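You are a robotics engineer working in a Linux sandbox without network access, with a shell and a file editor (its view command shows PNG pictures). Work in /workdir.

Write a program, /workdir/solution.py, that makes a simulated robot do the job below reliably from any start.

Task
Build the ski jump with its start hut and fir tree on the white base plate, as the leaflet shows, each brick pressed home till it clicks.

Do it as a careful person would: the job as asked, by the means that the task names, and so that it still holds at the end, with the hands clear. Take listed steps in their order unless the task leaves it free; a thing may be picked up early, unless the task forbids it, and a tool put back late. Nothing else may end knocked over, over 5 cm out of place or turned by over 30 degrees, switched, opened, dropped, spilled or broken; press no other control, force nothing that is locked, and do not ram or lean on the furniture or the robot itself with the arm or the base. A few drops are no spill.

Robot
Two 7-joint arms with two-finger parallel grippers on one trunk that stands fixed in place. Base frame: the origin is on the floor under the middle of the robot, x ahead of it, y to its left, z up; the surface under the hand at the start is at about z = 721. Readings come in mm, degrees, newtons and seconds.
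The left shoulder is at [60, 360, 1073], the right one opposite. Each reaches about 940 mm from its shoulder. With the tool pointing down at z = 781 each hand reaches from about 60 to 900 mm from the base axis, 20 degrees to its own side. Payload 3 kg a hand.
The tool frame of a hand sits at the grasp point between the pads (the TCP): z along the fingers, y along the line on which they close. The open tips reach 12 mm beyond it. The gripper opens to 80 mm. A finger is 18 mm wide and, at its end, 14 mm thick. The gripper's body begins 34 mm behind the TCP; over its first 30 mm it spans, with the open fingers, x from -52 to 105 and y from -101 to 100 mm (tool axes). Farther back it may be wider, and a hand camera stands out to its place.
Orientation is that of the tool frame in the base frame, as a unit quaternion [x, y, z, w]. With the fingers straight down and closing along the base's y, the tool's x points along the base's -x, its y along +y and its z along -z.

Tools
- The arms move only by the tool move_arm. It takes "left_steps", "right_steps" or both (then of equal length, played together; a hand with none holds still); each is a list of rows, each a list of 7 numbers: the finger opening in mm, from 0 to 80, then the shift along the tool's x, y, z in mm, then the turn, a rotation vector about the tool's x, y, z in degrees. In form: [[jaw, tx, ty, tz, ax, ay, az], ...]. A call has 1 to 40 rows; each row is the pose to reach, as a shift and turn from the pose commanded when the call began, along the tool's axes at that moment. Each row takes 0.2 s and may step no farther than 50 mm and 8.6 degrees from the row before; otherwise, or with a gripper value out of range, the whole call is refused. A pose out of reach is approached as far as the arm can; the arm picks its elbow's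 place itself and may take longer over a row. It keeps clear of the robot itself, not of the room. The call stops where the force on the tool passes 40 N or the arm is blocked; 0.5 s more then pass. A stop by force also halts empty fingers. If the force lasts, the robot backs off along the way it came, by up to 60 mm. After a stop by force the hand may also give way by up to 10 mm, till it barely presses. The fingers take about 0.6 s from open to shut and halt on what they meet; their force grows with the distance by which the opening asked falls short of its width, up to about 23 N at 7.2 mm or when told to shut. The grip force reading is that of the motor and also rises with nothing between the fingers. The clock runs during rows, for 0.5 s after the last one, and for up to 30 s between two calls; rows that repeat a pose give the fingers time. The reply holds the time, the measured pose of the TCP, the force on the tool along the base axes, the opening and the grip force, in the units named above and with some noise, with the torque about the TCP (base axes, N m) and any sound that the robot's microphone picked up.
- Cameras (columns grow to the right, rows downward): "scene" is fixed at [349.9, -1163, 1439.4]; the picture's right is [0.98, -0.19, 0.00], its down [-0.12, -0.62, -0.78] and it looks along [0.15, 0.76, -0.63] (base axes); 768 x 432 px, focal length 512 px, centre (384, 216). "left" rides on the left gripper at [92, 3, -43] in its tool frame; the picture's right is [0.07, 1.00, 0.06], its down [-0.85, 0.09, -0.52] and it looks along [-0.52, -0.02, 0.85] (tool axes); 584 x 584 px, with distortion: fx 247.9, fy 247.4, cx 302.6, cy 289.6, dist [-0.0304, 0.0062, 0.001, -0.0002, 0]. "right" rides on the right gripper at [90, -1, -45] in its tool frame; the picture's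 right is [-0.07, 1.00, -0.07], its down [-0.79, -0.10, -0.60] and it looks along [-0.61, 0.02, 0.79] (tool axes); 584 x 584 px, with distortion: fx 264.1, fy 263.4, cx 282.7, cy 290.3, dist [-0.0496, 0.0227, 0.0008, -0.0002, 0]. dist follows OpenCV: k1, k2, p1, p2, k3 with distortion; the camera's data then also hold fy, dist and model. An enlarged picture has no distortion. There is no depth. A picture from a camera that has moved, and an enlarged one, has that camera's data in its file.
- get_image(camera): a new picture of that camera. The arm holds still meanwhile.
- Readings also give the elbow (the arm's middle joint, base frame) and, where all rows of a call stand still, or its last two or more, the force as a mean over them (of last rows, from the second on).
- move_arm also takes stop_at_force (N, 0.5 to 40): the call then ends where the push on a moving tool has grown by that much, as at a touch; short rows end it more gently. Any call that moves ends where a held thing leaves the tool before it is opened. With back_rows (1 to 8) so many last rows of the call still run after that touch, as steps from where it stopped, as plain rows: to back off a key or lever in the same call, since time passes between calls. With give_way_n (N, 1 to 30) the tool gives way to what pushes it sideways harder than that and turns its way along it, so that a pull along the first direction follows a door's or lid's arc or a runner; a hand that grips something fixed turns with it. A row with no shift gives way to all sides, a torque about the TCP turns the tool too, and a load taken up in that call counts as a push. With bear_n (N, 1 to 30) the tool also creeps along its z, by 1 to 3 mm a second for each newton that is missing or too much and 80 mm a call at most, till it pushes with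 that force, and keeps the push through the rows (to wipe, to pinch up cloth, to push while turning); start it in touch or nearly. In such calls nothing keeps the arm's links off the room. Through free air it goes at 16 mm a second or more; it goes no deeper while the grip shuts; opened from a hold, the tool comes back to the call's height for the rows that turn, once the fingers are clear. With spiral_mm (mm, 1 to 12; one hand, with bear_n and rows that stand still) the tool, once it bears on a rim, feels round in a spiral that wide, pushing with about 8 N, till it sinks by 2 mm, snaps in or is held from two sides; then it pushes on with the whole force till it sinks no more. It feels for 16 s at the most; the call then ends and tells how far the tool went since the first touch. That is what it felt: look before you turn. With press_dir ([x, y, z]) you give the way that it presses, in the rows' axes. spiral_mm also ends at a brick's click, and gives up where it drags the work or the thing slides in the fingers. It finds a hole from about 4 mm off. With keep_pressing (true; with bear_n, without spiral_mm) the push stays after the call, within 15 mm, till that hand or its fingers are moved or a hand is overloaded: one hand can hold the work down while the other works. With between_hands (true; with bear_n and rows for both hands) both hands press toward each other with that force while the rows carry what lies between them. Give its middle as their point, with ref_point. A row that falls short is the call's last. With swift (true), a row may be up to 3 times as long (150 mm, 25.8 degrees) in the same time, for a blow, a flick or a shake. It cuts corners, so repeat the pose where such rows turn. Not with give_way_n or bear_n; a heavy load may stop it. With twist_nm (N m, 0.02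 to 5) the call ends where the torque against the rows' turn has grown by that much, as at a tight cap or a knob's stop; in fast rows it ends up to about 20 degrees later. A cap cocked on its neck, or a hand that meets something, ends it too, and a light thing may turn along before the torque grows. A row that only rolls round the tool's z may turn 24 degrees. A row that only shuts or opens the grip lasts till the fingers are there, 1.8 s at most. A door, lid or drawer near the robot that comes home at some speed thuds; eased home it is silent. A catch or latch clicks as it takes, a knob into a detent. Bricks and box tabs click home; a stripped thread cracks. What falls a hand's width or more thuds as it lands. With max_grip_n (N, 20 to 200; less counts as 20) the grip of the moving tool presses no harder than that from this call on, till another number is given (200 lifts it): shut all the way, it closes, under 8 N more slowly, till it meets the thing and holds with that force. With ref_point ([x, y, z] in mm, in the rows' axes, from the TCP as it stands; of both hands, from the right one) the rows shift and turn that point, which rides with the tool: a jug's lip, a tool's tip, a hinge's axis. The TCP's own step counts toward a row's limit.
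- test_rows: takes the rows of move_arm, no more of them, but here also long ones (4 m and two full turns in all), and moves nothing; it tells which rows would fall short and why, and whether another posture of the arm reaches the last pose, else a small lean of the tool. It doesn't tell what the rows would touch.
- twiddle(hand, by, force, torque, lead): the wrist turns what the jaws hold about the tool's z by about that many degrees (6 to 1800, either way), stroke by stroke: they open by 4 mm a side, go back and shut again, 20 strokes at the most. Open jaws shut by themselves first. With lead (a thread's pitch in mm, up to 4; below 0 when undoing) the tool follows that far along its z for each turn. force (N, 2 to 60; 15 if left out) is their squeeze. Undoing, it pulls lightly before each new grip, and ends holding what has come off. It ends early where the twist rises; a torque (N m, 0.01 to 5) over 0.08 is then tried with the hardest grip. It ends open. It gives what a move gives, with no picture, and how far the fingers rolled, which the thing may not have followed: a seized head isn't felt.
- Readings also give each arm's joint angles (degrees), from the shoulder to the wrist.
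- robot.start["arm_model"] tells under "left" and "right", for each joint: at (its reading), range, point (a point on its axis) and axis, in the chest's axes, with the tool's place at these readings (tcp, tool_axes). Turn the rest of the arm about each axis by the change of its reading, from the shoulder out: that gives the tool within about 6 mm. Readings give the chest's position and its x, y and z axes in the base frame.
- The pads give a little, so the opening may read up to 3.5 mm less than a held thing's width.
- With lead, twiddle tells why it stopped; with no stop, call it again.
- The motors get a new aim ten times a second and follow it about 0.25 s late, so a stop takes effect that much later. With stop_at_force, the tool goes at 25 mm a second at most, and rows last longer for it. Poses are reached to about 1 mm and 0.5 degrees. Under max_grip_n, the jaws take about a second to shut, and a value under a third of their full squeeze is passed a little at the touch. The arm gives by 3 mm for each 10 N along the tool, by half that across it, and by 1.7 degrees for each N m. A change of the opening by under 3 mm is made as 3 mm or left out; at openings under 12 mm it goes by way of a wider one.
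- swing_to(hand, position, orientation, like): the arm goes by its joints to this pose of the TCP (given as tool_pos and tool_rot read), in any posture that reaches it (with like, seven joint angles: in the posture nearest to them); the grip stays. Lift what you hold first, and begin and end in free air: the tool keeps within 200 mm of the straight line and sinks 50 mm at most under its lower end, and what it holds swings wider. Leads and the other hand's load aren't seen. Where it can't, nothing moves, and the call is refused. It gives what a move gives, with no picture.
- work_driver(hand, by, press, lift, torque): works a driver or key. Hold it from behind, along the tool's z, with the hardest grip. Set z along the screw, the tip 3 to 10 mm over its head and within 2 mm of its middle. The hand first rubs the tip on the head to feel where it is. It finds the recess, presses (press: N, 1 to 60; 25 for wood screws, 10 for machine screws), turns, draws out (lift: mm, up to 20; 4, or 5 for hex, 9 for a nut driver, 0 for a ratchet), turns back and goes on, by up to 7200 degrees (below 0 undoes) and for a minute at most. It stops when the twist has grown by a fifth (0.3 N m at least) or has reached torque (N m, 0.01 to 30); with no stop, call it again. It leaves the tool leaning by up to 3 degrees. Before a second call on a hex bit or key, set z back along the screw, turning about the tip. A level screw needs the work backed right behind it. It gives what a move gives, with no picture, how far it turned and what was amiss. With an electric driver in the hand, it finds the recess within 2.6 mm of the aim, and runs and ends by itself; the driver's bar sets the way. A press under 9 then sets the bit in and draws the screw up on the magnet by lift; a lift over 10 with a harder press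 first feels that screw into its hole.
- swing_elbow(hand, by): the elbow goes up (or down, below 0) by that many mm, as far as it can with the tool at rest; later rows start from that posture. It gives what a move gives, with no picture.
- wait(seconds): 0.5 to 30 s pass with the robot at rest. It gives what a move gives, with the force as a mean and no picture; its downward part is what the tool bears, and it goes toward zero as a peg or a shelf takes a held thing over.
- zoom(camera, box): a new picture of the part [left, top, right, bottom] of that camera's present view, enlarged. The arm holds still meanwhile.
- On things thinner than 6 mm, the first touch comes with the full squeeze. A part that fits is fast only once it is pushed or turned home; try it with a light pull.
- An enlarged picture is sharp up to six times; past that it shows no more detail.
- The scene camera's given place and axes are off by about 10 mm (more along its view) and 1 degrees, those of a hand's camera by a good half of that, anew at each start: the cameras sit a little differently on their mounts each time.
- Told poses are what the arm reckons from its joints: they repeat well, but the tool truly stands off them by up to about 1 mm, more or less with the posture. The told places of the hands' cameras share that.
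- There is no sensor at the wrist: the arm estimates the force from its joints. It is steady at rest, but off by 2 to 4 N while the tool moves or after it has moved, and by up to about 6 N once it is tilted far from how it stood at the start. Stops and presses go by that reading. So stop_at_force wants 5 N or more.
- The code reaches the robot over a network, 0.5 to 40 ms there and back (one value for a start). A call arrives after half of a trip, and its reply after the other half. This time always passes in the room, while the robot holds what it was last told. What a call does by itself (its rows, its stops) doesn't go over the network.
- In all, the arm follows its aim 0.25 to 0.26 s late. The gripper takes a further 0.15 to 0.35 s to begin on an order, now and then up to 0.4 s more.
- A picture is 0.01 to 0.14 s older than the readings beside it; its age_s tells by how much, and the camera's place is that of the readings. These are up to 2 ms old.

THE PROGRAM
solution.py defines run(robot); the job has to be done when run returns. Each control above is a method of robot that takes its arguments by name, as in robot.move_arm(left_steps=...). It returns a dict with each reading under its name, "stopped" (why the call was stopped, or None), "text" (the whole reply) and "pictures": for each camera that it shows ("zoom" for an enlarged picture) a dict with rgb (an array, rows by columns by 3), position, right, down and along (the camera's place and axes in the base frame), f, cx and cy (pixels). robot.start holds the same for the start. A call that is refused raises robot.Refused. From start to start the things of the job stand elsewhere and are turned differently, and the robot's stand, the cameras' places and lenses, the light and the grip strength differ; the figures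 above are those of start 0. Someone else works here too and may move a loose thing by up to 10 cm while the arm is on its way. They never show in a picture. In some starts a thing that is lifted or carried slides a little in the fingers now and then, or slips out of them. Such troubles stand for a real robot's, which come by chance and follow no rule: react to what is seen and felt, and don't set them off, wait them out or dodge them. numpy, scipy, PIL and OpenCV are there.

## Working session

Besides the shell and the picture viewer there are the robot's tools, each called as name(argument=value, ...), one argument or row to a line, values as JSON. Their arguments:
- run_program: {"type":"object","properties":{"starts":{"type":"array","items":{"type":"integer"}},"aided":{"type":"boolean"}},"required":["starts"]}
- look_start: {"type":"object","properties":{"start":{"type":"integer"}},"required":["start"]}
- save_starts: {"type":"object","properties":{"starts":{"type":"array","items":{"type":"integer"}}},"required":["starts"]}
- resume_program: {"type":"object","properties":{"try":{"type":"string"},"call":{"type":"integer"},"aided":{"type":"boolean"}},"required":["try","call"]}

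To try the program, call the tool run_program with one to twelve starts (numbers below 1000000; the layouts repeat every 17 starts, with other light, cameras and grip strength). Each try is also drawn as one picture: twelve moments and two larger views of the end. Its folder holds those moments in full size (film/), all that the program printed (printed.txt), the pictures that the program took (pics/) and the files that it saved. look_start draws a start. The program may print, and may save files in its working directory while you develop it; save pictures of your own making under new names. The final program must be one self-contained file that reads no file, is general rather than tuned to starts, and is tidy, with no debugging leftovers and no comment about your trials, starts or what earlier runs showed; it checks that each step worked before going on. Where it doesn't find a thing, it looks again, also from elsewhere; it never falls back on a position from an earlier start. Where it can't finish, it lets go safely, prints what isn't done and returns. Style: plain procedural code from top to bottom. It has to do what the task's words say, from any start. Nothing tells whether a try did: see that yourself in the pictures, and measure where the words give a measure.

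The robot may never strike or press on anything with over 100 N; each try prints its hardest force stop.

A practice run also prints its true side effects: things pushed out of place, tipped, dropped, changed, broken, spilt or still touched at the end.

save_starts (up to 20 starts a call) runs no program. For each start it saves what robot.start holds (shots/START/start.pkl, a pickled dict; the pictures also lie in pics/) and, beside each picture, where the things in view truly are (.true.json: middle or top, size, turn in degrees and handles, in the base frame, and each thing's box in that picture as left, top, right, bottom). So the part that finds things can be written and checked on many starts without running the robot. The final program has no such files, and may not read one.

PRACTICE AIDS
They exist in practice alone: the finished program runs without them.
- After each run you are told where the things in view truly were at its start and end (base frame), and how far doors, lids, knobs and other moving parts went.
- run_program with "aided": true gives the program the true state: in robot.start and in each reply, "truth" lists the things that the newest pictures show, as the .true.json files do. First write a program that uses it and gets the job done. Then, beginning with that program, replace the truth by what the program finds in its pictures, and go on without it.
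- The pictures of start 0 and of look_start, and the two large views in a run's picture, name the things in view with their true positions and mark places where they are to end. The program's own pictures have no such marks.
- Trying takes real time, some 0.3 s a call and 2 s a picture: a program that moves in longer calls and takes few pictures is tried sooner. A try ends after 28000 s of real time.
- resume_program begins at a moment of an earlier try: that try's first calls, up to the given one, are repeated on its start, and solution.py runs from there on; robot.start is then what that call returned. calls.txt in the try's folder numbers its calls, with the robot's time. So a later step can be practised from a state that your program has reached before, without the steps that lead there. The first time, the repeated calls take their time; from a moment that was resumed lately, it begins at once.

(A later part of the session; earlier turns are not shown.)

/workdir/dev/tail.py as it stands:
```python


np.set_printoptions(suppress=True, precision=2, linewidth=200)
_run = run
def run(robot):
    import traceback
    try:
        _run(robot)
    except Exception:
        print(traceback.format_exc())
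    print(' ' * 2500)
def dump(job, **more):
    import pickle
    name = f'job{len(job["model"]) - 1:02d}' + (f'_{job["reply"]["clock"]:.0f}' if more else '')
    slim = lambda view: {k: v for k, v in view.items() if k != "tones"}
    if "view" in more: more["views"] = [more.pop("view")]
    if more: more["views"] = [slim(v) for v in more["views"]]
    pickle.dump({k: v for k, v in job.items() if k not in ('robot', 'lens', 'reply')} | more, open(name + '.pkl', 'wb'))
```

```bash
cd /workdir && cat src/p4.py
```

```text
# ---------------------------------------------------------------- finding things

CARD_UP = np.array([0, 0.5, 0.866])
CARD_FOOT = 5.5 * Z
CARD = dict(edges=prism([CARD_FOOT + across * X + up * CARD_UP for across, up in
                         ((-210, 0), (210, 0), (210, 300), (-210, 300))], np.cross(X, CARD_UP), -0.1, 0, 6)[0], solids=[])
EASEL = dict(solids=[prism([[0, -12, 0], [0, 175, 0], [0, 175, 272], [0, 145, 272]], X, -220, 220, 500)[1]],
             size=np.array([440, 350, 272]))


def paper_in(view):
    """How white each place in the picture is, from 0 to 1, with print and stud holes left out."""
    lit = cv2.morphologyEx(cv2.GaussianBlur(view["rgb"].astype(np.float32), (0, 0), 1), cv2.MORPH_CLOSE, np.ones((9, 9)))
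    return np.clip((lit.min(2) / (lit.max(2) + 1) - 0.66) / 0.12, 0, 1) * np.clip((lit.min(2) - 80) / 50, 0, 1)


def plate_guesses(view, height):
    """Places where the view shows a bright patch of the plate's size, the best first."""
    grid = square(np.r_[SHOULDER[:2] + [500, 0], height], 600, 5)
    uv = pixels(view, grid)
    bright = sample(view["rgb"].min(2).astype(np.float32) * paper_in(view), uv)
    merit = (ndimage.uniform_filter(bright, 22) - ndimage.uniform_filter(bright, 50)) * framed(view, uv)
    peaks = (merit == ndimage.maximum_filter(merit, 30)) & (merit > 10)
    return grid[peaks][np.argsort(-merit[peaks])[:4]]


def find_plate(job):
    """Looks over the table from several high places till the bare plate is seen."""
    for x, y, side in ((420, -380, 195), (380, -200, 215), (450, -520, 170), (600, -350, 180)):
        travel(job, hand_pose([x, y, SHOULDER[2]], side), 80)
        for guess in plate_guesses(look(job), job["table"] + 10):
            T = find_lattice(look(job, guess + 160 * circle(8)), guess)
            if T is not None:
                job.update(plate=level(*T[:3, 3], heading(T[:, 0])), table=T[2, 3], model=alone("base plate"))
                return True
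    return False


def card_in(job, view):
    """The leaflet's pose behind the plate, as a white sheet with the table round its foot, and a score."""
    paper = cv2.GaussianBlur(paper_in(view), (0, 0), 3) - 0.5
    inner = [a * X + b * CARD_UP for a in np.linspace(-195, 195, 7) for b in np.linspace(20, 285, 5)]
    outer = [a * X - 15 * CARD_UP for a in np.linspace(-195, 195, 7)]
    outer += [a * X + b * CARD_UP for a in (-230, 230) for b in (0, 30, 80, 130)]
    weights = np.r_[np.full(len(inner), 1 / len(inner)), np.full(len(outer), -1 / len(outer))]
    grid, guesses = square(job["plate"][:3, 3], 500, 12).reshape(-1, 3), []
    for yaw in range(-180, 180, 3):
        back = level(yaw=yaw)[:3, 1]
        feet = grid[(unit(grid * [1, 1, 0]) @ back > 0.1) & ((grid - job["plate"][:3, 3]) @ back > 40)]
        if len(feet):
            uv = pixels(view, feet[:, None] + apply(level(yaw=yaw), inner + outer))
            merit = (sample(paper, uv) * framed(view, uv)) @ weights
            guesses.append((merit.max(), level(*feet[merit.argmax()], yaw)))
    guesses = sorted(guesses, key=lambda guess: -guess[0])[:4]
    fits = [fit([view], [(CARD, np.eye(4))], T @ level(x, y), UPRIGHT, (12, 8, 5, 3, 2))[:2]
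            for _, T in guesses for x in (-15, 0, 15) for y in (-8, 4)]
    return max(fits, key=lambda result: result[1])


def find_leaflet(job):
    """Finds the leaflet's stand, to keep clear of it and to build the model the way round that it shows."""
    middle = job["plate"][:3, 3]
    best = None, 0
    for turn in (35, 0, 65):
        side = heading(middle - SHOULDER) + 180 + turn
        travel(job, hand_pose(np.r_[apply(level(*middle, side), 170 * X)[:2], SHOULDER[2]], side, -20), 80)
        best = max(best, card_in(job, look(job)), key=lambda result: result[1])
        print("leaflet", vec(best[0]) if best[1] else None, best[1])  #D
        if best[1] > 0.5:
            break
    if best[1] < 0.2:
        return False
    job["easel"] = [(EASEL, best[0])]
    if len(job["model"]) == 1 and best[0][:, 1] @ job["plate"][:, 1] < 0:
        job["plate"] = job["plate"] @ level(yaw=180)
    return True


def calibrate(job):
    """Finds where the camera truly sits on the hand, from views of the plate that must all agree."""
    sights, mounts = [], []
    x = np.r_[np.zeros(6), job["plate"][:3, 3], heading(job["plate"][:, 0])]

    def disagreement(x):
        errors = [vec(inv(level(*x[6:])) @ told @ motion(x[:6]) @ seen) * [1, 1, 1, 3, 3, 3] for told, seen in sights]
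        return np.concatenate([*errors, 0.03 * x[:3], 0.3 * x[3:6]])

    stations = [(180, 0, 0), (270, 0, -50), (270, -20, 0), (270, 25, 0), (270, 0, 50), (350, 0, 0),
                (320, 15, 20), (230, -15, 0), (200, 20, -20)]
    for side, tilt, across in stations:
        face(job, job["plate"][:3, 3], heading(job["plate"][:, 0]) + side, tilt, across)
        view = look(job, apply(job["plate"], lattice([-115, 115], [-85, 85], [10])))
        mounts.append(vec(inv(job["tool"] @ job["mount"]) @ view["told"]))
        T = find_lattice(view, job["plate"][:3, 3] + 10 * Z)
        print("cal", None if T is None else vec(T))  #D
        if T is not None:
            T = T @ level(yaw=0 if T[:, 0] @ job["plate"][:, 0] > 0 else 180)
            sights.append((view["told"], inv(view["cam"]) @ T))
            x = least_squares(disagreement, x, loss="soft_l1", f_scale=0.5).x
            job.update(fix=motion(x[:6]), plate=level(*x[6:]), table=x[8])
            if (abs(disagreement(x)[:-6]).reshape(-1, 6).max(1) < 1.5).sum() >= 6:
                job["mount"] = job["mount"] @ motion(np.mean(mounts, axis=0))
                print("calibrated", x, abs(disagreement(x)[:-6]).reshape(-1, 6).max(1), np.std(mounts, axis=0))  #D
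                return True
    return False


def parts_left(job):
    return [step[:2] for step in STEPS[len(job["model"][1:]):]]


def scan(job, view, centre, half):
    """Brings the list of loose pieces up to date with what the view shows near the centre."""
    fixed = job["easel"] + [(shape, raised(T, 1)) for shape, T in model_parts(job)]
    view = dict(view, screens=view["screens"] + fixed)
    for old in list(job["loose"]):
        if on_show(view, old, [piece for piece in job["loose"] if piece is not old]):
            if fit([view], alone(old["kind"]), old["T"], UPRIGHT)[1] < 0.38:
                print("   gone", old["kind"], old["T"][:2, 3])  #D
                forget(job, old)
    for new in detect(view, np.r_[centre[:2], job["table"]], half + 40, parts_left(job)):
        rivals = [old for old in job["loose"] if overlap(new, old)]
        twins = [old for old in rivals if old["kind"] == new["kind"] and norm(old["T"] - new["T"], axis=0)[3] < 6]
        if twins:
            old, yaw = twins[0], heading(twins[0]["T"][:, 0])
            yaw += wrap(heading(new["T"][:, 0]) - yaw, SHAPES[new["kind"]]["period"])
            old.update(T=level(*new["T"][:3, 3], yaw), weight=max(old["weight"], new["weight"]))
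            old["tints"].append(new["tint"])
        elif all(new["weight"] > old["weight"] for old in rivals) and skyline(shell(new, -4), fixed, 0).max() < 0:
            for old in rivals:
                forget(job, old)
            job["loose"].append(dict(new, tints=[new["tint"]], fallen=False))
            print("   new", new["kind"], vec(new["T"])[[0, 1, 5]].round(), round(new["score"], 2), round(np.angle(new["tint"], 1)), round(abs(new["tint"]), 2), [old["kind"] for old in rivals])  #D


def forget(job, piece):
    job["loose"] = [other for other in job["loose"] if other is not piece]
    job["trail"].append((piece["kind"], piece["T"][:3, 3]))


def matches(job, colour, kind):
    """The loose pieces that are of this colour, when all of their kind share out the colours still needed."""
    colours = [c for c, k in parts_left(job) if k == kind]
    pieces = [piece for piece in job["loose"] if piece["kind"] == kind]
    gaps = np.array([[colour_gap(np.mean(piece["tints"]), c) - 0.001 * piece["weight"] for piece in pieces]
                     for c in colours])
    return [pieces[k] for i, k in zip(*linear_sum_assignment(gaps)) if colours[i] == colour and gaps[i, k] < 0.2]


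def missing(job, kinds):
    left = [part for part in parts_left(job) if part[1] in kinds]
    return [part for part in sorted(set(left)) if len(matches(job, *part)) < left.count(part)]


def bodies(parts):
    """The parts without their studs."""
    return [(dict(shape, solids=shape["solids"][:1]), T) for shape, T in parts]


def sunk_in(piece, parts, slack):
    points = shell(piece, 0)
    return (depth_in(points + unit(middle_of(piece) - points) * min(slack, 8), bodies(parts)) > 0).mean() > slack / 30


def rests(job, piece, slack):
    """Whether the piece touches the table or other things, within the slack, and isn't sunk in the model."""
    points = shell(piece, 0)
    under = job["table"] - points[:, 2].min()
    touches = max(under, depth_in(points, obstacles(job)).max()) > -slack
    return under < slack and touches and not sunk_in(piece, fixtures(job), slack)


def read_fallen(job, views, part, guess, reach):
    """The piece fitted to the views from a guess; its weight is 0 if it can't be what lies there."""
    colour, kind = part
    T = fit(views, alone(kind), guess, ANY, (reach, 0.7 * reach, 0.5 * reach), fixtures(job))[0]
    T = fit(views, alone(kind), T, ANY, (1.2, 0.8), fixtures(job))[0]
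    score, weight = evidence(views, kind, T, fixtures(job))
    piece = dict(kind=kind, T=T, score=score, weight=weight, fallen=True)
    piece["tints"] = [min((tint_of(view, piece) for view in views), key=lambda tint: colour_gap(tint, colour))]
    if weight > 0 and colour_gap(piece["tints"][0], colour) < 0.2 and rests(job, piece, 3):
        rivals = [evidence(views, other["kind"], other["T"], fixtures(job))[1] for other in rivals_of(job, piece)]
        if weight > 1.15 * max(rivals, default=0):
            return piece
    return dict(piece, weight=0)


def fallen_in(job, views, centre, part):
    """The best reading of a piece near the centre that lies on any face, leans or lies on other things."""
    colour, kind = part
    shape, centre = SHAPES[kind], np.r_[centre[:2], job["table"]]
    rise = max(skyline(centre[None], model_parts(job), 60)[0] - centre[2], TALL + STUD_H)
    turns = [motion([0, 0, 0, tip, 0, 0]) @ level(z=-shape["size"][2] / 2, yaw=yaw)
             for tip in range(0, 181, 15) for yaw in range(0, shape["period"] if tip % 180 else 1, 90)]
    stances = [(kind, raised(T, -apply(T, shape["edges"][:, :3])[:, 2].min())) for T in turns]
    guesses = (guess for guess in propose(views, centre, 50, stances, 0.2, 3, rise, model_parts(job))
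               if min(colour_gap(tint_of(view, guess), colour) for view in views) < 0.25 and rests(job, guess, 10))
    found = [read_fallen(job, views, part, guess["T"], reach) for guess in islice(guesses, 14) for reach in (2, 4)]
    middle, steps = level(z=shape["size"][2] / 2), np.diag([4, 4, 3, 18, 18, 10])
    jogs = [middle @ motion(jog) @ inv(middle) for jog in (*steps, *-steps, *180 * np.eye(6)[3:])]
    for count in (3, 1):
        found += [read_fallen(job, views, part, piece["T"] @ jog, 2)
                  for piece in ranked(found)[:count] for jog in jogs if piece["weight"] > 0]
    return ranked([dict(score=0, weight=0), *found])[0]


def rivals_of(job, piece):
    return [other for other in job["loose"] if sunk_in(piece, parts_of([other]), 3) or sunk_in(other, parts_of([piece]), 3)]


def look_round(job, place, radius, far):
    """Three views of the place from different sides."""
    views = []
    for twist in (115, 0, -115) if twist_of(job["tool"]) > 0 else (-115, 0, 115):
        face(job, place, easy_side(place) + twist, -5, far=far)
        views.append(look(job, place + radius * circle(8)))
    return views


def examine(job, place, part):
    """Looks closely for a fallen piece at the place, and lists it if the views agree."""
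    place = np.r_[place[:2], max(skyline(place[None], model_parts(job), 0)[0] - 15, job["table"] + 12)]
    views = look_round(job, place, 80, 215)
    dump(job, views=views, place=place, part=part)  #D
    piece = fallen_in(job, views, place, part)
    print("   fallen", *([middle_of(piece).round(), piece["T"][:3, 2]] if piece["weight"] else [place.round(), Z * 0]), round(piece["score"], 2), round(piece["weight"]))  #D
    if piece["score"] < 0.56 or piece["weight"] < 16:
        return False
    for other in rivals_of(job, piece):
        forget(job, other)
    job["loose"].append(piece)
    return True


def find_fallen(job, centre, part):
    """Looks for a fallen piece in a wide field round the centre, then closely at the likeliest places."""
    views = look_round(job, centre, 185, 340)
    dump(job, views=views, wide=centre, part=part)  #D
    hints = ranked(fallen_in(job, views, centre + at, part) for at in lattice([-90, 0, 90], [-90, 0, 90], [0]))
    for hint in hints[:2]:  #D
        if hint["weight"]: print("   hint", middle_of(hint).round(), hint["T"][:3, 2], round(hint["score"], 2), round(hint["weight"]))  #D
    return any(examine(job, middle_of(hint), part) for hint in hints[:3] if hint["score"] > 0.5)


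def search(job, kinds, views):
    """Looks down on the table, from the likely places outward, till no piece of these kinds is missing."""
    grid = square(np.r_[job["plate"][:2, 3], job["table"]], 800, 20)
    spots = grid.reshape(-1, 3)
    unseen = 1.0 * (abs(norm(spots[:, :2] - SHOULDER[:2], axis=1) - 590) < 380) * (spots[:, 0] > 150)
    unseen[skyline(spots, job["easel"], 0) > 0] = 0
    last = [(200, place) for kind, place in job["trail"] if kind in kinds][-1:]
    for count in range(views):
        if not missing(job, kinds):
            return
        places = [job["plate"][:3, 3], *(piece["T"][:3, 3] for piece in job["loose"]), *(at for _, at in job["trail"])]
        likely = unseen * sum(odds * np.exp(-(norm((spots - place)[:, :2], axis=1) / 130) ** 2)
                              for odds, place in last + [(1, place) for place in places])
        spot = spots[ndimage.uniform_filter(likely.reshape(grid.shape[:2]), 11).argmax()]
        out = (spot - SHOULDER) * [1, 1, 0]
        stand = SHOULDER * [1, 1, 0] + unit(out) * np.clip(norm(out) - 50, 320, 740) + Z * (job["table"] + 320)
        travel(job, hand_pose(stand, easy_side(spot) - 45 + 25 * (count % 3)), 80)
        view = look(job, spot + 175 * circle(8))
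        print("search", spot)  #D
        scan(job, view, spot, 170)
        for part in missing(job, kinds) if len(kinds) == 1 else ():
            if not (count == 0 and last and examine(job, last[0][1], part)):
                find_fallen(job, spot, part)
        covered = framed(view, pixels(view, spots[:, None] + 45 * circle(4) + 15 * Z)).all(1)
        unseen[covered & (abs(spots - spot).max(1) < (140 if len(kinds) == 1 else 190))] *= 0.03
        unseen[abs(spots - spot).max(1) < 110] *= 0.5


def locate_model(job, view, screens=()):
    """The pose of the plate, with what is built on it, as this view shows it; None if it isn't there."""
    guesses = [fit([view], job["model"], job["plate"], (0, 1, 2, 5), reaches, screens)[0]
               for reaches in ((2, 1.2, 0.8), (6, 4, 3, 2, 1.2, 0.8))]
    T, score, _ = max((fit([view], job["model"], guess, ANY, (0.8, 0.5, 0.4), screens) for guess in guesses),
                      key=lambda result: result[1])
    one_stud_off = max(fit([view], job["model"], T @ level(*shift), UPRIGHT, [0.4], screens)[1]
                       for shift in PITCH * circle(4))
    print("   model", vec(inv(job["plate"]) @ T), round(score, 2), round(one_stud_off, 2), _)  #D
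    if score <= max(0.46, one_stud_off):
        return None
    job["plate"] = level(*T[:3, 3], heading(T[:, 0]))
    return T


def find_model(job):
    """Looks for the plate from higher up, as it may have been moved; False if it isn't found."""
    last = job["plate"]
    for twist in (0, -70, 70):
        face(job, last[:3, 3] + 110 * Z, easy_side(last[:3, 3]) + twist, 10)
        view = look(job, last[:3, 3] + 210 * circle(8))
        fits = [fit([view], job["model"], guess["T"] @ level(yaw=0 if guess["T"][:, 0] @ last[:, 0] > 0 else 180), UPRIGHT)
                for guess in propose([view], last[:3, 3], 130, [("base plate", np.eye(4))], 0.05, 12)]
        T, score, _ = max(fits + [(last, 0, 0)], key=lambda result: result[1])
        print("   refound", vec(inv(last) @ T), round(score, 2))  #D
        if score > 0.5:
            job["plate"] = T
            return True
    return False
```

```bash
cd /workdir && cat src/p5.py
```

```text
# ---------------------------------------------------------------- taking a piece

def seat_of(step):
    """A step's piece as it is to sit, in the plate's frame."""
    _, _, i, j, plates, yaw = step
    return level(PITCH * (i - 6), PITCH * (j - 4), FLAT * (plates + 1), yaw)


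def building_grips(job, step, spare):
    """The grips with which a piece can be set in: (cost, tool in the piece's frame, width)."""
    shape, seat = SHAPES[step[1]], job["plate"] @ seat_of(step)
    height, grips = shape["size"][2], []
    tips = [2.8] if shape["form"] == "tile" else [1.4] if height < TALL else [(0.36 if shape["form"] == "slope" else 0.44) * height, 0.62 * height]
    for side in (0, 90, 180, 270):
        width = shape["size"][0 if side % 180 else 1]
        if width < 20 or (shape["form"] == "slope" and side % 180):
            continue
        cam = raised(seat, 26) @ hand_pose([0, 0, TIP + tips[0]], side) @ job["mount"] @ job["fix"]
        seen = seen_edges(model_parts(job), cam[:3, 3])[:, :3]
        seen = seen[framed(job["lens"], pixels(dict(job["lens"], cam=cam), seen))]
        for tip in tips:
            for shift in (0, 4, -4):
                G = level(yaw=side) @ hand_pose([shift, 0, TIP + tip], 0)
                points = np.vstack([hand_points(job, width), hand_points(job, width + 8)])
                slack = STUD_H - tip + 0.5 if shape["form"] == "tile" else -1
                if clearance(points, seat @ G, obstacles(job, spare), 2) > -slack and strain_of(seat @ G) < 1:
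                    cost = 1500 / (len(seen) + 1) + strain_of(seat @ G) + abs(shift) / 4 + (tip - tips[0]) / 4
                    grips.append((cost + width / 100, G, width))
    return grips


def room_for(job, piece, T, width, span):
    """A safe opening for the hand at T round this piece, and a cost for how tight it is; None if there is none."""
    things = obstacles(job, piece)
    if clearance(hand_points(job, width), T, things, 1) > 0.5:
        for spare, margin, cost in ((14, 5, 0), (10, 2.5, 0.3), (6, 1.5, 0.8)):
            if span + spare <= 80 and clearance(hand_points(job, span + spare), T, things, margin) > margin / 2:
                return span + spare, cost
    return None


def direct_grasps(job, piece, at, grips):
    """Ways to take the piece, lying at the pose `at`, in one of the building grips."""
    grasps = []
    for turn in range(0, 360, SHAPES[piece["kind"]]["period"]):
        for cost, G, width in grips:
            T = at @ level(yaw=turn) @ G
            room = strain_of(T) < 1 and room_for(job, piece, T, width, width)
            if room:
                cost += room[1] + strain_of(T) + abs(twist_of(T) - 60) / 400
                grasps.append(dict(piece=piece, G=level(yaw=turn) @ G, held=inv(G), width=width, jaw=room[0], cost=cost))
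    return grasps


def release_pose(job, held, most=90):
    """The hand's pose over a surface at z = 0 in which the held piece is let go most upright, and its cost."""
    tilts = np.arange(-7 * most // 10, most)
    ups = np.c_[np.sin(np.radians(tilts)), 0 * tilts, -np.cos(np.radians(tilts))]
    foot = (shell(held, 0) @ ups.T).min(0)
    fall = np.maximum(foot + 1 - (hand_points(job, 40) @ ups.T).min(0), 0)
    lean = np.degrees(np.arccos(np.clip(ups @ held["T"][:3, 2], -1, 1)))
    size = SHAPES[held["kind"]]["size"]
    tipping = heading([size[abs(held["T"][1, :2]).argmin()], size[2]])
    falls_back = lean > (83 + tipping if tipping > 15 else 75)
    cost = lean / 57 + fall / 10 + 10 * falls_back + abs(tilts) / 1000
    return hand_pose([0, 0, (fall - foot)[cost.argmin()]], 0, tilts[cost.argmin()]), cost.min()


def rough_grasps(job, piece):
    """Ways to get hold of a piece however it lies, also aslant and askew; first those that best stand it up."""
    shape, at, middle = SHAPES[piece["kind"]], piece["T"], middle_of(piece)
    if shape["form"] == "round" and abs(at[2, 2]) < 0.98:
        at = at @ level(yaw=heading(at[2]))
    points, hand, grasps = shell(piece, 0), hand_points(job, 40), []
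    body = bodies(parts_of([piece]))
    for k, way in product(range(3), (1, -1)):
        across = way * at[:3, k]
        if abs(across[2]) > 0.5:
            continue
        ahead = unit(np.cross(across, Z))
        frame = pose(middle, np.c_[ahead, across, np.cross(ahead, across)])
        length, width, _ = np.ptp(apply(inv(frame), points), axis=0)
        end = max(length / 2 - 9, 5)
        for tilt, shift, rise in product((0, 15, 25, 35, 45, -12, -20, -27), (0, end, -end), (1.5, 4, 7, 10, 14, 20, 27, 35)):
            T = frame @ hand_pose([shift, 0, 0], 0, tilt) @ level(z=-8)
            tip = apply(T, lattice([-9, 9], [0], [TIP]))[:, 2].min()
            T[:3, 3] += frame[:3, 2] * (max(points[:, 2].min(), job["table"]) + rise - tip) / frame[2, 2]
            pads = [lattice([-8, -4, 0, 4, 8], [y], np.linspace(-4, 11, 6)) for y in (width / 2 - 1, 1 - width / 2)]
            touch = min((depth_in(apply(T, pad), body) > 0).mean() for pad in pads)
            held = dict(piece, T=inv(T) @ piece["T"])
            if touch < 0.09 or apply(T, hand)[:, 2].min() < job["table"] + 1 or shell(held, 0)[:, 2].min() < -30:
                continue
            cost = 4 * release_pose(job, held)[1] + abs(tilt) / 40 + abs(shift) / 30 + width / 100 - touch
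            cost += shape["form"] == "slope" and k != 1
            for skew in (0, 15, -15, 30, -30):
                turned = frame @ level(shift, yaw=skew) @ level(-shift) @ inv(frame) @ T
                span = width / np.cos(np.radians(skew)) + 30 * np.tan(np.radians(abs(skew)))
                if strain_of(turned) < 1:
                    grasps.append(dict(piece=piece, G=inv(piece["T"]) @ turned, held=held["T"], width=width, jaw=span,
                                       cost=cost + strain_of(turned) + abs(skew) / 15))
    rooms = ((grasp, room_for(job, piece, piece["T"] @ grasp["G"], grasp["width"], grasp["jaw"]))
             for grasp in cheapest(grasps))
    return cheapest(islice((dict(grasp, jaw=room[0], cost=grasp["cost"] + room[1]) for grasp, room in rooms if room), 40))


def cheapest(grasps):
    return sorted(grasps, key=lambda grasp: grasp["cost"])


def first_reachable(job, grasps):
    return next((grasp for grasp in grasps[:40] if can_reach(job, grasp["piece"]["T"] @ grasp["G"])), None)


def let_go(job, lift=0):
    """Takes the load off the hand, opens it a little and lifts it off."""
    job["held"] = None
    move(job, [raised(job["aim"], miss_of(job, job["aim"])[2] + lift)])
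    print("   unload", job["force"])  #D
    move(job, [job["aim"]], job["reply"]["right_opening"] + 9, hold=1)
    move(job, [raised(job["aim"], 30)], stride=15)


def look_closely(job, piece):
    """Measures the piece under the hand anew; False if it is gone or doesn't lie on the face that was thought."""
    kind, before = piece["kind"], piece["T"]
    view = look(job, middle_of(piece) + 75 * circle(8))
    scan(job, view, before[:3, 3], 75)
    if not any(other is piece for other in job["loose"]):
        return False
    free = ANY if piece["fallen"] else (0, 1, 2, 5)
    at, score, _ = fit([view], alone(kind), piece["T"], free, screens=obstacles(job, piece), trust=0.7)
    overturned = at @ motion([0, 0, SHAPES[kind]["size"][2], 180, 0, 0])
    weight, doubt = (evidence([view], kind, T, obstacles(job, piece))[1] for T in (at, overturned))
    print("   seen", vec(inv(before) @ at), round(score, 2), round(weight), round(doubt))  #D
    if score > 0.45 if piece["fallen"] else score > 0.55 and weight > doubt:
        piece["T"] = at
        return True
    forget(job, piece)
    if score > 0.45:
        colour = min((c for c, k in parts_left(job) if k == kind), key=lambda c: colour_gap(np.mean(piece["tints"]), c), default="")
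        examine(job, middle_of(piece), (colour, kind))
    return False


def take(job, grasp):
    """Grips the piece and lifts it; False if it has moved or isn't held."""
    piece, before = grasp["piece"], grasp["piece"]["T"]
    T, points = before @ grasp["G"], hand_points(job, grasp["jaw"])
    up = unit(Z - T[2, 1] * T[:3, 1])
    back = max(job["table"] + 56, shell(piece, 0)[:, 2].max() + 13) - apply(T, TIP * Z)[2] + 9 * abs(T[2, 0])
    print("  take", piece["kind"], vec(before), "twist", round(twist_of(T)), "cost", round(grasp["cost"], 2), "jaw", round(grasp["jaw"]), "up", T[2, :3])  #D
    if not travel(job, level(*up * back) @ T, grasp["jaw"]) or not look_closely(job, piece):
        return False
    T = piece["T"] @ grasp["G"]
    if norm(vec(inv(before) @ piece["T"])) > 8 or clearance(points, T, obstacles(job, piece), 0.5) < 0:
        return False
    way = [level(*up * height) @ T for height in (back - 4, 3, 1, 0)]
    if not move(job, way, stride=5, hold=1, stop_at_force=8):
        move(job, way[:1])
        return False
    print("   down", vec(inv(T) @ job["tool"]), job["force"])  #D
    shut = move(job, [T], 0, hold=1)
    print("   shut", job["reply"]["right_opening"], job["reply"]["right_grasp_force"], job["force"])  #D
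    forget(job, piece)
    if not shut or abs(job["reply"]["right_opening"] - grasp["width"]) > 5:
        move(job, [job["aim"]], grasp["jaw"], hold=1)
        move(job, way[:1], stride=15)
        return False
    short = vec(inv(job["tool"]) @ T)
    job["held"] = dict(piece, T=level(short[0], 0, short[2]) @ grasp["held"], width=grasp["width"])
    return move(job, [level(*up * 8) @ T, way[0]], stride=25)


def free_spots(job, shunned):
    """Open places on the table, among the things that were seen on it; the best first."""
    spots = square(np.r_[job["plate"][:2, 3], job["table"]], 500, 15).reshape(-1, 3)
    spots = spots[[cv2.pointPolygonTest(job["ground"], (spot[0], spot[1]), True) > 15 for spot in spots]]
    spots = spots[abs(norm(spots[:, :2] - SHOULDER[:2], axis=1) - 550) < 190]
    room = sum(skyline(spots, obstacles(job), margin) < 0 for margin in range(20, 75, 5))
    merit, best = room - norm(spots - job["tool"][:3, 3], axis=1) / 150, []
    merit -= sum(20 * (norm((spots - place)[:, :2], axis=1) < 190) for place in shunned)
    for k in np.argsort(-merit):
        if room[k] and len(best) < 10 and all(norm(spots[k] - other) > 35 for other in best):
            best.append(spots[k])
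    return best


def way_to_put(job, spots, release, points, grips):
    """Where the hand can take that pose, if possible so that the piece can then be had in one of the grips."""
    held, best = job["held"], None
    for spot in spots:
        choices = [best] if best else []
        for yaw in range(0, 360, 30):
            T = level(*spot, yaw) @ release
            at = level(*(T @ held["T"])[:2, 3], spot[2], heading((T @ held["T"])[:, 0]))
            if strain_of(T) < 0.8 and clearance(points, T, obstacles(job), 6) > 3:
                cost = min([grasp["cost"] for grasp in direct_grasps(job, held, at, grips)] + [9])
                cost += 10 * max(0, unit(SHOULDER - spot)[:2] @ T[:2, 2])
                choices.append(dict(T=T, at=at, cost=cost + abs(twist_of(T) - twist_of(job["tool"])) / 500))
        best = next((way for way in cheapest(choices) if way is best or can_reach(job, way["T"])), None)
        if best and best["cost"] < min([grip[0] for grip in grips] + [9]) + 1:
            break
    return best


def put_down(job, grips=(), shunned=()):
    """Sets the held piece on an open place, as upright as there is room for."""
    held = job["held"]
    points = hand_points(job, job["reply"]["right_opening"] + 10, held)
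    spots = free_spots(job, shunned)
    ways = (way_to_put(job, spots, release_pose(job, held, most)[0], points, grips) for most in (90, 52, 44, 30, 5))
    best = next(filter(None, ways), None)
    if not best or not travel(job, raised(best["T"], 52)):
        print("   no put down", best)  #D
        return
    T, at = best["T"], best["at"]
    print("  put down", vec(at), "up", (T @ held["T"])[2, 2].round(2), T[2, :3])  #D
    view = look(job, at[:3, 3] + 75 * circle(8))
    view["screens"].append((SHAPES[held["kind"]], view["tool"] @ held["T"]))
    scan(job, view, at[:3, 3], 60)
    if clearance(points, T, obstacles(job), 3) > 0:
        move(job, [raised(T, height) for height in (8, 6, 4, 2.5, 1.5, 0.5)], stride=5, stop_at_force=6)
        if job["held"] and miss_of(job, T)[2] < 10:
            let_go(job)
            job["trail"].append((held["kind"], at[:3, 3]))
            if (T @ held["T"])[2, 2] > 0.96:
                job["loose"].append(dict(held, T=at, fallen=False))


def fetch(job, step):
    """Gets the step's piece into the hand in a building grip, or does one thing that leads there."""
    pieces = matches(job, *step[:2])
    pieces = [piece for piece in pieces if piece["fallen"]] or pieces
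    grips = building_grips(job, step, pieces[0] if pieces[0]["fallen"] else None)
    grasp = first_reachable(job, cheapest(grasp for piece in pieces if piece["T"][2, 2] > 0.995
                                          for grasp in direct_grasps(job, piece, piece["T"], grips)))
    if grasp:
        return take(job, grasp)
    crowded = pieces[0]["T"] if grips else job["plate"] @ seat_of(step)
    for piece in sorted(job["loose"], key=lambda other: norm((other["T"] - crowded)[:2, 3])):
        grasp = norm((piece["T"] - crowded)[:2, 3]) < 160 and first_reachable(job, rough_grasps(job, piece))
        if grasp:
            if take(job, grasp):
                wanted = piece is pieces[0] and grips
                put_down(job, grips if wanted else (), () if wanted else [crowded[:3, 3]])
            break
    return False
```

```bash
cd /workdir && cat src/p6.py; cat dev/mk.sh; cat dev/stress.py; cat dev/lg dev/ev dev/ck
```

```text
# ---------------------------------------------------------------- setting a piece in

def plate_outline(job):
    return apply(job["plate"], lattice([-100, 0, 100], [-68, 0, 68], [10]))


def find_in_hand(job):
    """Measures how the piece lies in the fingers; False if it isn't seen there."""
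    held = job["held"]
    view = look(job, apply(job["tool"], np.vstack([shell(held, 7) + rise * Z for rise in (-5, 5)])), margin=-0.5)
    fits = []
    for slide in ([0, 0, 0], [0, 5, 0], [5, 0, 0], [-5, 0, 0], [0, 2, 12], [0, 2, -12], [0, -4, 0]):
        guess = view["tool"] @ motion([slide[0], 0, slide[1], 0, slide[2], 0]) @ held["T"]
        guess = fit([view], alone(held["kind"]), guess, ANY, (3, 2, 1.2, 0.8))[0]
        fits.append(fit([view], alone(held["kind"]), guess, ANY, (0.8, 0.5, 0.4)))
        if fits[-1][1] > 0.65:
            break
    T, score, _ = max(fits, key=lambda result: result[1])
    if held["kind"] == "tile" and apart(T, view["tool"] @ held["T"]) < 3.5:
        print("   free", vec(inv(view["tool"] @ held["T"]) @ T), round(score, 2))  #D
        T, score, _ = fit([view], alone("tile"), view["tool"] @ held["T"], ANY, (2, 1.2, 0.8, 0.5, 0.4), trust=1)
    print("   in hand", vec(inv(view["tool"] @ held["T"]) @ T), round(score, 2), len(fits))  #D
    if score > 0.4:
        held["T"] = inv(view["tool"]) @ T
    return score > 0.4


def engage(job, target):
    """Dabs the held piece onto its studs till it sinks onto them instead of resting on their tops."""
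    held = job["held"]
    aim = T = target @ inv(held["T"])
    for _ in range(3):
        aim = nudged(aim, -0.5 * miss_of(job, T) * [1, 1, 0, 1, 1, 1])
        move(job, [raised(aim, height) for height in (5.5, 5.5, 4.5, 3.5, 2.2, 0.8)])
        print("    dab", miss_of(job, T), job["force"], "aim", aim[:2, 3] - T[:2, 3])  #D
        if job["held"] and miss_of(job, T)[2] < 3.6:
            return True
        if not job["held"] or not find_in_hand(job):
            return False
        if apart(target, T @ held["T"]) > 1.3:
            off = miss_of(job, target @ inv(held["T"]))
            return norm(off[:2]) < 1.5 and off[2] < 3.6
    return False


def press(job, T, rest, most):
    """Pushes down toward T, free of side load, till all has clicked or the force is that much over the rest."""
    most = min(most, 35 - rest[2])
    while (job["due"] or miss_of(job, T)[2] > 2) and not job["reply"]["stopped"]:
        load = job["force"] - rest
        if load[2] > most - 1 or job["aim"][2, 3] < T[2, 3] - 13:
            break
        move(job, [level(*load[:2] / 8, -min(1.8, (most + 1 - load[2]) / 3)) @ job["aim"]])
        print("    press", round(job["aim"][2, 3] - T[2, 3], 1), miss_of(job, T), job["force"] - rest)  #D


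def set_in(job, step):
    """Brings the held piece over its studs and presses it on. Tells whether it was left there."""
    shape, held, seat = SHAPES[step[1]], job["held"], seat_of(step)
    studs = round(np.prod(shape["size"][:2]) / PITCH ** 2)
    around = apply(seat, circle(4) * (shape["size"] / 2 + 3))
    beside = skyline(around, job["model"], 0) > seat[2, 3] + STUD_H + 1
    away = -2 * beside @ circle(4)
    for offset in [0 * X, 0 * X, 0 * X, *(0.7 * circle(4))]:
        hover = raised(job["plate"] @ seat @ inv(held["T"]), 28)
        near = norm(miss_of(job, hover)[:2]) < 5
        if not (move(job, [hover], stride=12, hold=2) if near else travel(job, hover)):
            return False
        view = look(job, np.vstack([plate_outline(job), apply(job["plate"], around)]))
        plate = locate_model(job, view, [(shape, view["tool"] @ held["T"])])
        if plate is None:
            if find_model(job) and job["held"]:
                continue
            return False
        if not find_in_hand(job):
            return False
        target = plate @ level(*offset) @ seat
        T = target @ inv(held["T"])
        slack = clearance(hand_points(job, job["reply"]["right_opening"] + 2), T, model_parts(job), 0)
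        print("   slack", round(slack, 1), "side", round(wrap(side_of(inv(plate) @ T))), "twist", round(twist_of(T)), job["reply"]["right_joint angles"])  #D
        if slack < -2.2 or T[2, 2] > -0.96:
            return False
        way = [target @ level(*shift) @ inv(held["T"]) for shift in (away + 26 * Z, away + 7 * Z, 5.8 * Z)]
        arrived = move(job, way, stride=5, hold=2, stop_at_force=9)
        print("    steer", miss_of(job, T), job["force"])  #D
        rest = job["force"]
        if arrived and engage(job, target):
            T = target @ inv(held["T"])
            # A wide piece is only started here, and pressed home in its middle afterwards.
            press(job, T, rest, min(4 + 5 * studs, job["reply"]["right_grasp_force"] + 1) if held["width"] < 60 else 7)
            if miss_of(job, T)[2] < 3.6:
                let_go(job, max(0, 1 - slack - miss_of(job, T)[2]))
                return True
        if not job["held"] or not move(job, [job["tool"], raised(job["tool"], 3)]):
            return False
    return False


def press_home(job, step):
    """Presses on a piece's top with the shut fingers. Tells whether it is felt to be all the way down."""
    shape, seat = SHAPES[step[1]], job["plate"] @ seat_of(step)
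    points, choices = hand_points(job, 0), []
    middle = shape["studs"].mean(0) if len(shape["studs"]) else shape["size"] * Z
    for side in (0, 90, 180, 270):
        for shift in (0, 3, -3):
            T = seat @ level(*middle, side) @ hand_pose([shift, 0, TIP], 0)
            if strain_of(T) < 1 and clearance(points, T, obstacles(job), 1) > 0.5:
                choices.append((abs(shift) + abs(twist_of(T) - twist_of(job["tool"])) / 90, T))
    if not choices:
        return False
    T = min(choices, key=lambda choice: choice[0])[1]
    if not travel(job, raised(T, 25), 0):
        return False
    move(job, [raised(T, 5)], stride=5, hold=1, stop_at_force=8)
    press(job, T, job["force"], 34)
    home = -2 < miss_of(job, T)[2] < (0.8 if job["due"] else 2)
    move(job, [raised(job["aim"], miss_of(job, job["aim"])[2] + 25)], stride=10)
    move(job, [job["aim"]], 60, hold=1)
    return home


def seated(job, step):
    """How far the worst corner of a piece stands off its seat; None if it isn't seen there."""
    shape, seat = SHAPES[step[1]], seat_of(step)
    corners = lattice([-0.5, 0.5], [-0.5, 0.5], [0, 1]) * shape["size"]
    view = look(job, np.vstack([plate_outline(job), apply(job["plate"] @ seat, 1.3 * corners)]))
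    plate = locate_model(job, view, [(shape, job["plate"] @ seat)])
    if plate is None:
        return None
    T, score, _ = max((fit([view], alone(step[1]), plate @ raised(seat, rise), ANY, (1.5, 1, 0.6, 0.5), model_parts(job))
                       for rise in (0.3, 3)), key=lambda result: result[1])
    print("   seated", vec(inv(plate @ seat) @ T), round(score, 2))  #D
    return abs(apply(inv(plate @ seat) @ T, corners) - corners).max() if score > 0.4 else None


def make_fast(job, step):
    """Checks that the piece sits in its place, and presses on it till it is home."""
    place, pressed = apply(job["plate"], seat_of(step)[:3, 3]), False
    for _ in range(5):
        off = seated(job, step)
        if off is None or off > 6:
            face(job, place, side_of(job["tool"]) - 60 * np.sign(twist_of(job["tool"])))
        elif pressed or (off < 2.5 and not job["due"]):
            return True
        else:
            pressed = press_home(job, step)
    job["trail"].append((step[1], place))
    return False


def build_step(job, step):
    """Finds the step's piece and builds it in, starting over where something goes wrong."""
    job["due"] = 1
    for _ in range(24):
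        if job["held"]:
            put_down(job)
            continue
        if missing(job, [step[1]]):
            find_model(job)
            search(job, [step[1]], 16)
        if not matches(job, *step[:2]):
            return False
        right_elbow(job)
        if fetch(job, step) and set_in(job, step) and make_fast(job, step):
            job["model"].append((SHAPES[step[1]], seat_of(step)))
            return True
    return False


def build(job):
    left = measured(job["reply"], "left")
    park = [raised(left, max(0, SHOULDER[2] - left[2, 3])), hand_pose([400, -SHOULDER[1], SHOULDER[2]], 180)]
    job["robot"].move_arm(left_steps=rows_for(left, park, 80, 45))

    if not any(find_plate(job) and find_leaflet(job) and calibrate(job) and find_leaflet(job) for _ in range(3)):
        print("The base plate or the leaflet wasn't found.")
        return
    search(job, KINDS, 24)
    print("missing", missing(job, KINDS), len(job["loose"]), job["reply"]["clock"])  #D
    seen = [piece["T"][:3, 3] for piece in job["loose"]] + [*plate_outline(job), job["easel"][0][1][:3, 3]]
    job["ground"] = cv2.convexHull(np.float32(seen)[:, :2].copy())

    for step in STEPS:
        print("STEP", step, job["reply"]["clock"]); dump(job)  #D
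        if not build_step(job, step):
            return


def run(robot):
    start = robot.start
    job = dict(robot=robot, reply=start, tool=measured(start), aim=measured(start), jaw=80, held=None, due=0,
               lens=start["pictures"]["right"], fix=np.eye(4), table=ROUGH_TABLE, model=[], easel=[], loose=[], trail=[])
    job["mount"] = inv(job["tool"]) @ told_camera(job["lens"])
    try:
        build(job)
    except robot.Refused as refusal:
        print("A call was refused:", refusal)

    if job["held"]:
        put_down(job)
    if job["held"]:
        move(job, [raised(job["tool"], job["table"] - job["tool"][2, 3])], stride=5, stop_at_force=6)
        let_go(job)
    move(job, [raised(job["tool"], max(0, job["table"] + 300 - job["tool"][2, 3]))], hold=2)
    if len(job["model"]) > len(STEPS):
        print("The ski jump, the start hut and the fir tree are built.")
    else:
        print("Not built in:", ", ".join(" ".join(part) for part in parts_left(job)))
#!/bin/bash
cd /workdir
cat src/p[0-9].py > solution.py
if [ "$1" = final ]; then sed -i '/#D$/d' solution.py; else cat dev/tail.py $@ >> solution.py; fi
python -m pyflakes solution.py 2>/dev/null; python -m py_compile solution.py; wc -l solution.py

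_set_in = set_in
_dropped = set()
def set_in(job, step):
    k = len(job["model"]) - 1
    rng = np.random.default_rng([k, int(job["lens"]["f"] * 1000)])
    if k not in _dropped and rng.random() < 0.4:
        _dropped.add(k)
        hover = raised(job["plate"] @ seat_of(step) @ inv(job["held"]["T"]), 28)
        path = route(job, hover, 40)
        n = max(1, int(round(len(path) * rng.uniform(0.15, 1.0) ** 0.6)))
        tilt = rng.choice([0, 0, 25, 40])
        move(job, path[:n], hold=1)
        T = raised(job["aim"], tilt / 2) @ motion([0, 0, 0, 0, tilt, 0])
        move(job, [T], hold=1)
        print("   INJECT", n, len(path), tilt, apply(inv(job["plate"]), T[:3, 3]))
        if job["held"]:
            job["trail"].append((job["held"]["kind"], job["tool"][:3, 3]))
        job["held"] = None
        move(job, [T], job["reply"]["right_opening"] + 6, hold=3)
        return False
    return _set_in(job, step)
#!/bin/bash
cut -c1-230 /workdir/runs/$1/printed.txt | grep -v '^ *$' | sed 's/  */ /g; s/\[ /[/g; s/\. / /g; s/\.\]/]/g'
#!/usr/bin/env python
import re,sys,glob
for d in sorted(sum([glob.glob(f'/workdir/runs/{a}*') for a in sys.argv[1:]],[])):
    t=open(d+'/printed.txt').read(); print('==',d.split('/')[-1])
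    t=re.sub(r' +',' ',t).replace('[ ','[').replace('. ',' ').replace('.]',']').replace(' ]',']')
    head,*steps=t.split('\nSTEP ')
    for k,s in enumerate([head]+steps):
        ev=[]
        for l in s.split('\n')[1:]:
            l=l.strip(); w=l.split(' ')[0]
            if k==0 and w not in('missing','STOP','The','Traceback','File','Not') and 'Error' not in l: continue
            if w=='search': ev.append('srch')
            elif w=='STOP': ev.append('STOP '+l.split()[1]+(' limit' if 'limit' in l else ' touch' if 'asked' in l else ' slip' if 'left the' in l else l[10:70])+' r'+''.join(re.findall(r'row (\d+)',l)))
            elif w=='put': ev.append('put '+l.split(' up ')[1].split(' ')[0])
            elif w=='INJECT': ev.append('INJ')
            elif w in('hint','fallen'):
                b=re.findall(r'\[([^\]]*)\]',l); ev.append(f"{w} {b[0]} u{b[1].split()[-1]} {l.split(']')[-1].strip()}")
            elif w=='refound':
                b=[float(x) for x in re.findall(r'\[([^\]]*)\]',l)[0].split()]
                if max(map(abs,b))>3 or float(l.split()[-1])<.6: ev.append(l)
            elif w in('gone','new','LOST','missing','Not','The','Traceback','File','no','A','swing','CHECK') or 'Error' in l: ev.append(l[:60])
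        n=s.count(' dab '); m=s.count(' seated ')
        if n>1: ev.append(f'dabs {n}')
        if m>1: ev.append(f'seated {m}')
        if ev and ev!=['put 1.0']: print(f'{k-1} '+(' '.join(re.findall(r"'([^']*)'",s.split('\n')[0])[1:])+' '+s.split('\n')[0].split()[-1].split('.')[0] if k else ''),'|'.join(ev)[:700])
#!/usr/bin/env python
import re,sys,glob
for d in sorted(sum([glob.glob(f'/workdir/runs/{a}*') for a in sys.argv[1:]],[])):
    t=open(d+'/printed.txt').read(); out=[]
    for k,s in enumerate(t.split('\nSTEP ')[1:]):
        L=s.split('\n'); o=[]
        for i,l in enumerate(L):
            if 'heard' in l:
                n=next((m for m in L[i+1:i+3] if re.match(r' *(dab|press|steer)',m)),None)
                o.append(('' if 'click' in l else l.split()[1])+(f"{float(re.findall(r'\[([^]]*)',n)[0].split()[2]):.1f}" if n else L[i+1].split()[0]))
        se=[l for l in L if 'seated' in l]
        out.append(f"{k}:"+','.join(o[:4])+(f"({float(re.findall(r'\[([^]]*)',se[-1])[0].split()[2]):.1f} {se[-1].split()[-1][1:]})" if se else ''))
    print(d.split('/')[-1],' '.join(out))
```

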